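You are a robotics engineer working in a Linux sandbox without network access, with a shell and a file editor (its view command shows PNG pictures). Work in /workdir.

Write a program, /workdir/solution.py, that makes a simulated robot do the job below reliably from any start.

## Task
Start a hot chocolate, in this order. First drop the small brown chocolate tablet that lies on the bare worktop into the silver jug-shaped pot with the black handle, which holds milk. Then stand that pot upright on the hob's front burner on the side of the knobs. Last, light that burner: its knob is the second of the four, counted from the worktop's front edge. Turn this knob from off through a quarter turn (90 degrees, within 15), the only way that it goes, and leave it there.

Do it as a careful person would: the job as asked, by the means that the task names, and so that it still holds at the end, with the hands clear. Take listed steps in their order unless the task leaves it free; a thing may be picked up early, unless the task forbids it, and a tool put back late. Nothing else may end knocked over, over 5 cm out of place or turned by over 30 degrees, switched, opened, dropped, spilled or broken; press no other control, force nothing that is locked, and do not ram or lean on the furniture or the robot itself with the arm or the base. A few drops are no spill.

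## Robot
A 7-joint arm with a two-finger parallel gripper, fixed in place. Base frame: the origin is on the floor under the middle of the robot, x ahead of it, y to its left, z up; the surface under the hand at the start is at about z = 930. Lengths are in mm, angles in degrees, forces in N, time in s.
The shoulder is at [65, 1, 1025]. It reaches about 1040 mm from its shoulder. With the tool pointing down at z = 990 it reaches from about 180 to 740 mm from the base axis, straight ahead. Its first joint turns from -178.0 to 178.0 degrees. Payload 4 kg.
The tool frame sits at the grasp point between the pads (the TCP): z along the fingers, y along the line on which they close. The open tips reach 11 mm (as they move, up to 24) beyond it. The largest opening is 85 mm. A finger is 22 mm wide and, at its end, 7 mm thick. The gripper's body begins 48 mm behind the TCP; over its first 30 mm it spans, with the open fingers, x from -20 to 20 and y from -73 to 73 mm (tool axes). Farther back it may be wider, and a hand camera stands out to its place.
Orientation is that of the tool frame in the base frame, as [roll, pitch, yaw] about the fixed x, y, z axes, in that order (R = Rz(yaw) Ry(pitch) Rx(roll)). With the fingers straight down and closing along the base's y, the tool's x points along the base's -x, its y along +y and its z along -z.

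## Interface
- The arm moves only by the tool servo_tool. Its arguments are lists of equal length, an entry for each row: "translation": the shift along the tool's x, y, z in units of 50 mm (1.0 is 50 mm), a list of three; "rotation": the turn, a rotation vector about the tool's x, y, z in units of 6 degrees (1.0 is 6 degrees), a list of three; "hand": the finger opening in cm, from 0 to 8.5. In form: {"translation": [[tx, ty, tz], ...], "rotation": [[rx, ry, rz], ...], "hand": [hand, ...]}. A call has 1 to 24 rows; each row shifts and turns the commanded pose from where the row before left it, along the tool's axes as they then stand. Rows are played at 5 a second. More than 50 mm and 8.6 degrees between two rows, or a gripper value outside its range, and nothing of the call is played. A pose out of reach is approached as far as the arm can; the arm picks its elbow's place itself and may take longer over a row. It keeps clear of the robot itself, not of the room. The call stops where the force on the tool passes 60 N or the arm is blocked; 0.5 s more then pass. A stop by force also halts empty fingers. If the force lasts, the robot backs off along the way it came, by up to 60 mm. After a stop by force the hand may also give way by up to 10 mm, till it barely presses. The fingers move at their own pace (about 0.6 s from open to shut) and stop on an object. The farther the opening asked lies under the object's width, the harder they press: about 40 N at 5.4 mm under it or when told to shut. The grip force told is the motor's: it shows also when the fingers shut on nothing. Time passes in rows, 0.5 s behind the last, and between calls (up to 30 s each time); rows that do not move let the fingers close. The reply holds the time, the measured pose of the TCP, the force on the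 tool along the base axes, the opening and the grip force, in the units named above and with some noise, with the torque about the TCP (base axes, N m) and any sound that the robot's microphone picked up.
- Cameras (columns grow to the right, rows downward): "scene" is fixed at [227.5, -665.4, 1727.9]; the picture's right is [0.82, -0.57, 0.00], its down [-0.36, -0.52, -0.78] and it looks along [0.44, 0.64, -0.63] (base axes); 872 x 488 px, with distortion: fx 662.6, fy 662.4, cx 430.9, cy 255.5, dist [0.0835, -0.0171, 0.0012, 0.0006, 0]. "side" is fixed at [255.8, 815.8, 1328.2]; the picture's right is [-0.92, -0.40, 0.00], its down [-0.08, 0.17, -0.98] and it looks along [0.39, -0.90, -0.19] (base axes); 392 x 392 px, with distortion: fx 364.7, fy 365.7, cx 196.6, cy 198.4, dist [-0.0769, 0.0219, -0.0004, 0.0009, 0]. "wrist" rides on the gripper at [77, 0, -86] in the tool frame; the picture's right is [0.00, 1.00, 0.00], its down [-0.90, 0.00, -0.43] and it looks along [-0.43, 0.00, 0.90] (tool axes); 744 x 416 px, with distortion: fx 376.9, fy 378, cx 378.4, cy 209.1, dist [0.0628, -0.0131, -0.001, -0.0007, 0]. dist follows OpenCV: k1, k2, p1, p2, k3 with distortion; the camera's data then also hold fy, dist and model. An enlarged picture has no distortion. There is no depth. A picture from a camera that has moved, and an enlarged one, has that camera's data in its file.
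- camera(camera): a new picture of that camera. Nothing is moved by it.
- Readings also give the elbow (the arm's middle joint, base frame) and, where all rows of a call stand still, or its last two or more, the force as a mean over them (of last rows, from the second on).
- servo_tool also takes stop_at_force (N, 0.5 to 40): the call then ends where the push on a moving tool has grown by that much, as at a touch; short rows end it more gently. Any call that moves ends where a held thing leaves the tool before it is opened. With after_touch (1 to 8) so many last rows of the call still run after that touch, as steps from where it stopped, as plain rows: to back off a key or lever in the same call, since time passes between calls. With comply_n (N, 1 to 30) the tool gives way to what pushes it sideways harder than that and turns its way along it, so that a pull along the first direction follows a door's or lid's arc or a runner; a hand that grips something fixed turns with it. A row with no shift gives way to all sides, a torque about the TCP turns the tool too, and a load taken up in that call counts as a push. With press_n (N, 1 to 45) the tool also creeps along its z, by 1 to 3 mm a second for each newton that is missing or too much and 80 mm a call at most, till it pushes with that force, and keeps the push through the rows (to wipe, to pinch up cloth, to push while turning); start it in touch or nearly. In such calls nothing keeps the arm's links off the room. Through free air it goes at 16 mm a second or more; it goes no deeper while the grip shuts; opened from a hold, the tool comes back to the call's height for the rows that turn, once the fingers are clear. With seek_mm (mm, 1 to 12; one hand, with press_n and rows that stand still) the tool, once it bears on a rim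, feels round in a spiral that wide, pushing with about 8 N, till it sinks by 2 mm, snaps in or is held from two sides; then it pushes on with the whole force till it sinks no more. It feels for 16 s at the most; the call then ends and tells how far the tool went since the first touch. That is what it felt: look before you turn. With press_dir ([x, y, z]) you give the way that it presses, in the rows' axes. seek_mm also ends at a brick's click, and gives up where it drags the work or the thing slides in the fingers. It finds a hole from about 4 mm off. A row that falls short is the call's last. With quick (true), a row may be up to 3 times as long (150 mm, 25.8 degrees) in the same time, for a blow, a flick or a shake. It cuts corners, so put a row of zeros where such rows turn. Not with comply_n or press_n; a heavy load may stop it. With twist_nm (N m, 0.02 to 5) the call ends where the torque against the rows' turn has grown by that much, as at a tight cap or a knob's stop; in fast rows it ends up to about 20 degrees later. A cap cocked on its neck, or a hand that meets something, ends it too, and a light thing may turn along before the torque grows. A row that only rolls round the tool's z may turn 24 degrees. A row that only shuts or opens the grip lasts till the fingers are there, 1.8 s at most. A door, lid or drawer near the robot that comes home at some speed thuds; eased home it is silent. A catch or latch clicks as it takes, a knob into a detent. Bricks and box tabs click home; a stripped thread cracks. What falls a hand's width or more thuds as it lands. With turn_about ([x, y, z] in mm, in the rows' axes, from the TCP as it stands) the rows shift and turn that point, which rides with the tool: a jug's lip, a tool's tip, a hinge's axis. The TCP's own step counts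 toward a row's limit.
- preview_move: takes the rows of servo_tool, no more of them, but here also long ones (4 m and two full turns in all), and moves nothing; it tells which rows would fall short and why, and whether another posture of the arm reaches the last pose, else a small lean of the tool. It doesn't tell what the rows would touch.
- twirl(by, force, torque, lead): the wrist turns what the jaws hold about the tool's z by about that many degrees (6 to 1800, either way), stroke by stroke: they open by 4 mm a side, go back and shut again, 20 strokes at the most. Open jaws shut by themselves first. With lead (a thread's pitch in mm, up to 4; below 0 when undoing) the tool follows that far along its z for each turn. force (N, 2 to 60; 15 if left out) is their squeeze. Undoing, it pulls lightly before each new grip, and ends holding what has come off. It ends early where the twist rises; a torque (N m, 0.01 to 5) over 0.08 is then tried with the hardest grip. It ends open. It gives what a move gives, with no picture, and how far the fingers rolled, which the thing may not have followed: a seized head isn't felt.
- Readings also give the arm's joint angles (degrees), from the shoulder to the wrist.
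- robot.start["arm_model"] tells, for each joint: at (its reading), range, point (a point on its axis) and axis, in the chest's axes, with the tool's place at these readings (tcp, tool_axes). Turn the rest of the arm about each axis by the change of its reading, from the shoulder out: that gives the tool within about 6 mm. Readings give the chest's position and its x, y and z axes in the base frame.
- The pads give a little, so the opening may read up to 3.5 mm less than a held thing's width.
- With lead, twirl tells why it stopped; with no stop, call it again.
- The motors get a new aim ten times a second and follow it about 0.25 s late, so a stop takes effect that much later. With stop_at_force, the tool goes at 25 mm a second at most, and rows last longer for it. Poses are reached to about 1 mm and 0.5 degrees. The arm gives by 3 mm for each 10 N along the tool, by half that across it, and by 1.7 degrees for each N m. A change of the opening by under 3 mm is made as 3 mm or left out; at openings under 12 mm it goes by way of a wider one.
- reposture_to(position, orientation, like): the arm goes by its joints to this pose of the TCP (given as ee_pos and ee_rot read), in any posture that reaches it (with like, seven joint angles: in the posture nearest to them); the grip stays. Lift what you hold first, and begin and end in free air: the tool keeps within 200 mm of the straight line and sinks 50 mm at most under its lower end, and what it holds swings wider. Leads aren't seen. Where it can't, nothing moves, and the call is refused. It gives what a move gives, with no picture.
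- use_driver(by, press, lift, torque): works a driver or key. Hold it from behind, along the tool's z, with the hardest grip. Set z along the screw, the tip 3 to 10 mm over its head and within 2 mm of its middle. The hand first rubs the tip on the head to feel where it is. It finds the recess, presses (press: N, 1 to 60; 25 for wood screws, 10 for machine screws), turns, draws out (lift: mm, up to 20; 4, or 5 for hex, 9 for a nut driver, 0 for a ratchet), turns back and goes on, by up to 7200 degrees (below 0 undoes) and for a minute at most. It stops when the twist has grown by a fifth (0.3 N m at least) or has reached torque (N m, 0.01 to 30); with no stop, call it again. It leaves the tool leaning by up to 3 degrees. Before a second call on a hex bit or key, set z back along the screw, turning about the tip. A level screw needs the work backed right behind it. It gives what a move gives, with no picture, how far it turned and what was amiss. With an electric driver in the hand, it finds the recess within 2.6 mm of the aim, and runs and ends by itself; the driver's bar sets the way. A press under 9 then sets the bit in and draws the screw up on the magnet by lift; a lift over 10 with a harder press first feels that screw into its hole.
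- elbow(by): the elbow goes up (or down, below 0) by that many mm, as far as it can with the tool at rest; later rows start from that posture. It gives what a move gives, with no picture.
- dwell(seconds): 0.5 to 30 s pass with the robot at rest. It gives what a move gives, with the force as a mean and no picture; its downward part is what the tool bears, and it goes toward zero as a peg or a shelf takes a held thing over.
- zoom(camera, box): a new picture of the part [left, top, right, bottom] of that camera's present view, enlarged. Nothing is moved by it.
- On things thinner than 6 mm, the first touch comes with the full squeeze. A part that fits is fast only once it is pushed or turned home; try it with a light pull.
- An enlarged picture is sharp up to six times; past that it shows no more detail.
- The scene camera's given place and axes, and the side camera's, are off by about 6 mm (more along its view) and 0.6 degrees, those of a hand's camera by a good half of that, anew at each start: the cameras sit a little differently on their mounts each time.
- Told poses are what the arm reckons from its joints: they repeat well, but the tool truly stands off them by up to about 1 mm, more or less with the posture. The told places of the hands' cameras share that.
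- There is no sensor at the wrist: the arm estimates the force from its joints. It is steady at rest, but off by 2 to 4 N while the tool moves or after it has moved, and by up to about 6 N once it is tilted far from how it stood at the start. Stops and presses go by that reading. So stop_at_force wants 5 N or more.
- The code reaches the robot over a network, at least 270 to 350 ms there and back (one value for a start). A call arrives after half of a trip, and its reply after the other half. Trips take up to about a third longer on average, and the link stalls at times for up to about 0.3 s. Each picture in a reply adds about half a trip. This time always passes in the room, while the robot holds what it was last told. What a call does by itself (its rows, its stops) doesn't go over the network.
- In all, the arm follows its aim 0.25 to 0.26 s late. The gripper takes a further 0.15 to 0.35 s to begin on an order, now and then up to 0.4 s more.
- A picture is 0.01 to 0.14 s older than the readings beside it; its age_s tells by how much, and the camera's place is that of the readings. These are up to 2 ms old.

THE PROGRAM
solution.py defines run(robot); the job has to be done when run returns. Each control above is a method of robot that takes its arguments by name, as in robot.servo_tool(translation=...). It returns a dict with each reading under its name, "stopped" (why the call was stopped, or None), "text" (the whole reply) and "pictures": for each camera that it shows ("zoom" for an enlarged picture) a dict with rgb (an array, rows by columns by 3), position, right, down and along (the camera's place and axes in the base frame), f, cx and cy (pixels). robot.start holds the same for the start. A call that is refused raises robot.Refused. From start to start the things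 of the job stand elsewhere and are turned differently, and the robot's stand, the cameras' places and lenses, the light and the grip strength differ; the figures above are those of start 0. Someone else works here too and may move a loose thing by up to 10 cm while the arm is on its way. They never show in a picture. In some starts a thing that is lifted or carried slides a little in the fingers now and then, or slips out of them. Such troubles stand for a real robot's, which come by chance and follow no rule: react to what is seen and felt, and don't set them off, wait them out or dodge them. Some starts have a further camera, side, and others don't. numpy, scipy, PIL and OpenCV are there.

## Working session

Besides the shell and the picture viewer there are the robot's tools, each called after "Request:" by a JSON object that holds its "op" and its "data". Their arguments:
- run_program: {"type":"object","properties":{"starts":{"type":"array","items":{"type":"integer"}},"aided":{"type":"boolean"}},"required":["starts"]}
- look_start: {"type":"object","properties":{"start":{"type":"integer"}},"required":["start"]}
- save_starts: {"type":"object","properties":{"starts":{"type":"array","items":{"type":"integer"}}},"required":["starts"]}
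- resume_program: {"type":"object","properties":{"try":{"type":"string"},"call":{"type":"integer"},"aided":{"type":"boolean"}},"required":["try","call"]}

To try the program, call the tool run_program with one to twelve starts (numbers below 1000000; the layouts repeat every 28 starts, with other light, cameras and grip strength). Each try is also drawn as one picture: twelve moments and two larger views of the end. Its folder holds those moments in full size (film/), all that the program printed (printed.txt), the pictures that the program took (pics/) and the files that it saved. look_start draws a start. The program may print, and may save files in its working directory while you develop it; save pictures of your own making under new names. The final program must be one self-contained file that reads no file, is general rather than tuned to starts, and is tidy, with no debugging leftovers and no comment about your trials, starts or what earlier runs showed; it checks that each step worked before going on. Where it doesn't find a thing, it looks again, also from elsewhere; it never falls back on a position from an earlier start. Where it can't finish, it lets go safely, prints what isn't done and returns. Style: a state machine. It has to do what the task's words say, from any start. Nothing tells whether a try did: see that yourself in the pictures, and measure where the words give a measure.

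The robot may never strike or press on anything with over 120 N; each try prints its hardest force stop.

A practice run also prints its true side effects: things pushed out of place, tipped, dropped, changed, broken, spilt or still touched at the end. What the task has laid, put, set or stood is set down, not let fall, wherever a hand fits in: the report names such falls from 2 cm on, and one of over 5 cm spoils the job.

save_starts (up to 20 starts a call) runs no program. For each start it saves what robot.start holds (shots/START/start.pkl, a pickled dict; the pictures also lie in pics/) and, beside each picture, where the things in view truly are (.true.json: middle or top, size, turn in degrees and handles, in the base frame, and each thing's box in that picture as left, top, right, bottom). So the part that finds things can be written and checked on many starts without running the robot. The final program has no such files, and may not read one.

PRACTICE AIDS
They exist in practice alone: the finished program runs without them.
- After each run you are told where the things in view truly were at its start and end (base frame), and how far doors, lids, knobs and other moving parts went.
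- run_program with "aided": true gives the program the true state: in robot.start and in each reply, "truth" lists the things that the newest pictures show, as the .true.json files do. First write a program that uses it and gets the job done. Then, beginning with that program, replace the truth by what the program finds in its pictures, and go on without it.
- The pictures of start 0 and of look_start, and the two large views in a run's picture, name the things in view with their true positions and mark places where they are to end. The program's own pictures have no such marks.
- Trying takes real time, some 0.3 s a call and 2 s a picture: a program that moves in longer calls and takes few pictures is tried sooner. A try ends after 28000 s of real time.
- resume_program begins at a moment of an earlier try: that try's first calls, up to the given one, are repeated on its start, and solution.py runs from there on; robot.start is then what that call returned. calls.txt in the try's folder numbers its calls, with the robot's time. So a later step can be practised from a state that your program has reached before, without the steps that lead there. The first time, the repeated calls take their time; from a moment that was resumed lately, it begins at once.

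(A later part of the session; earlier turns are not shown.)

View /workdir/v/show.png

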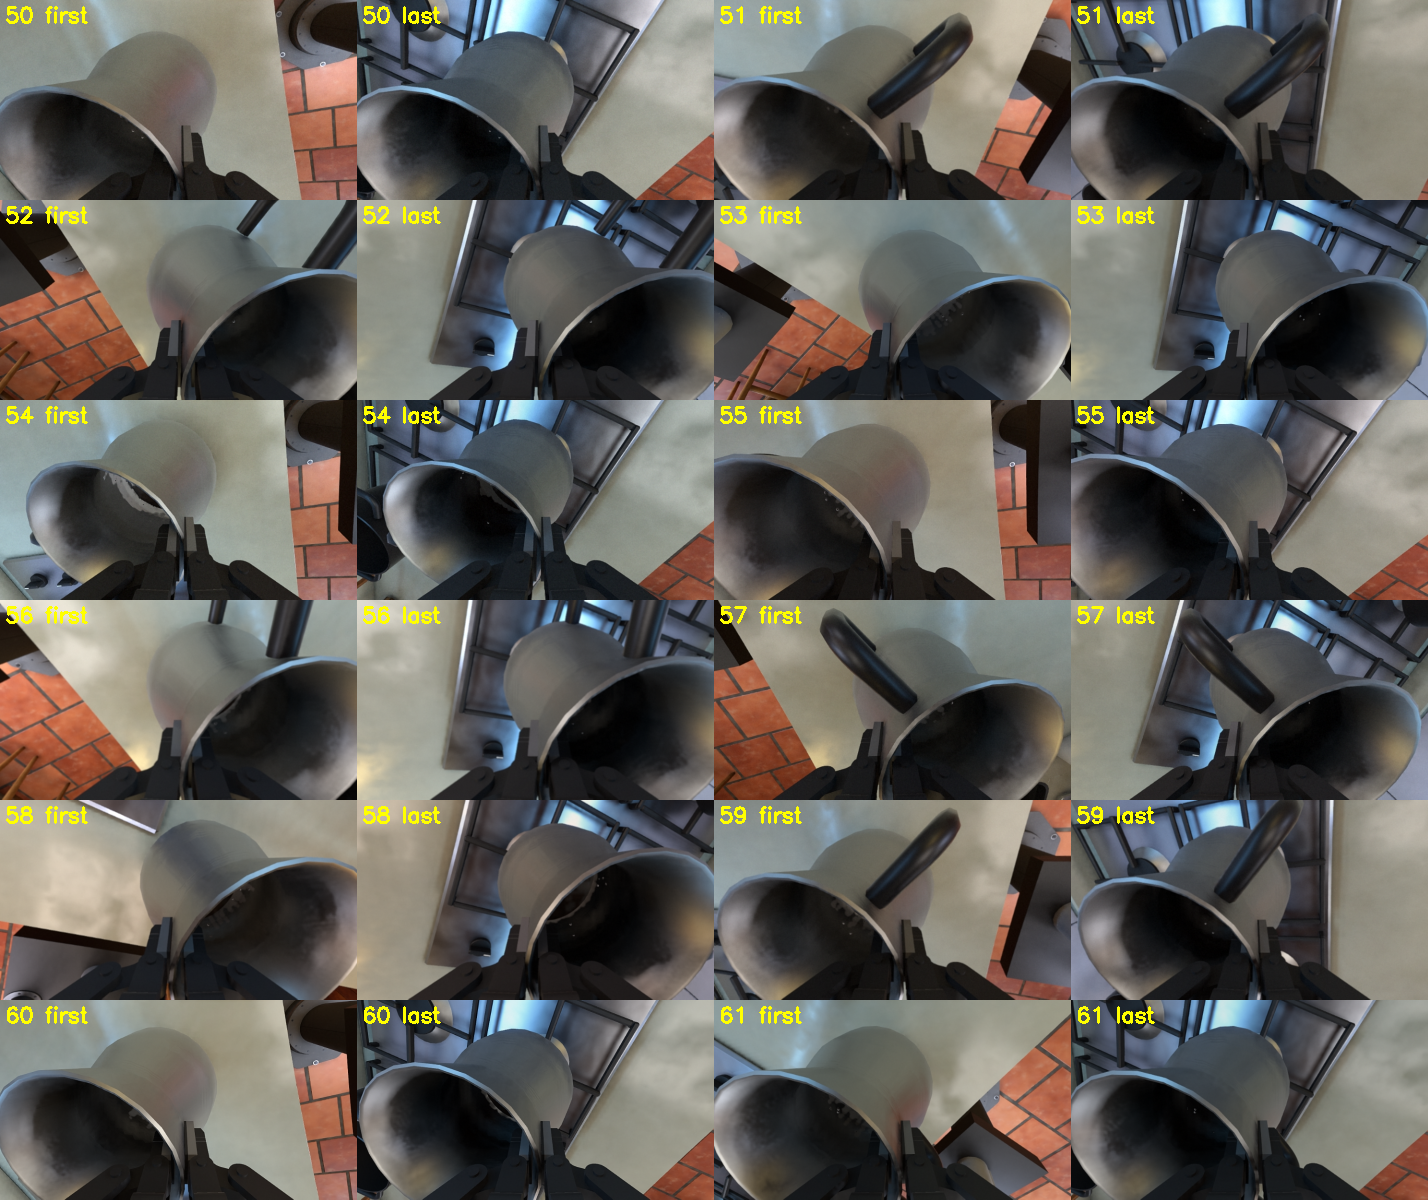

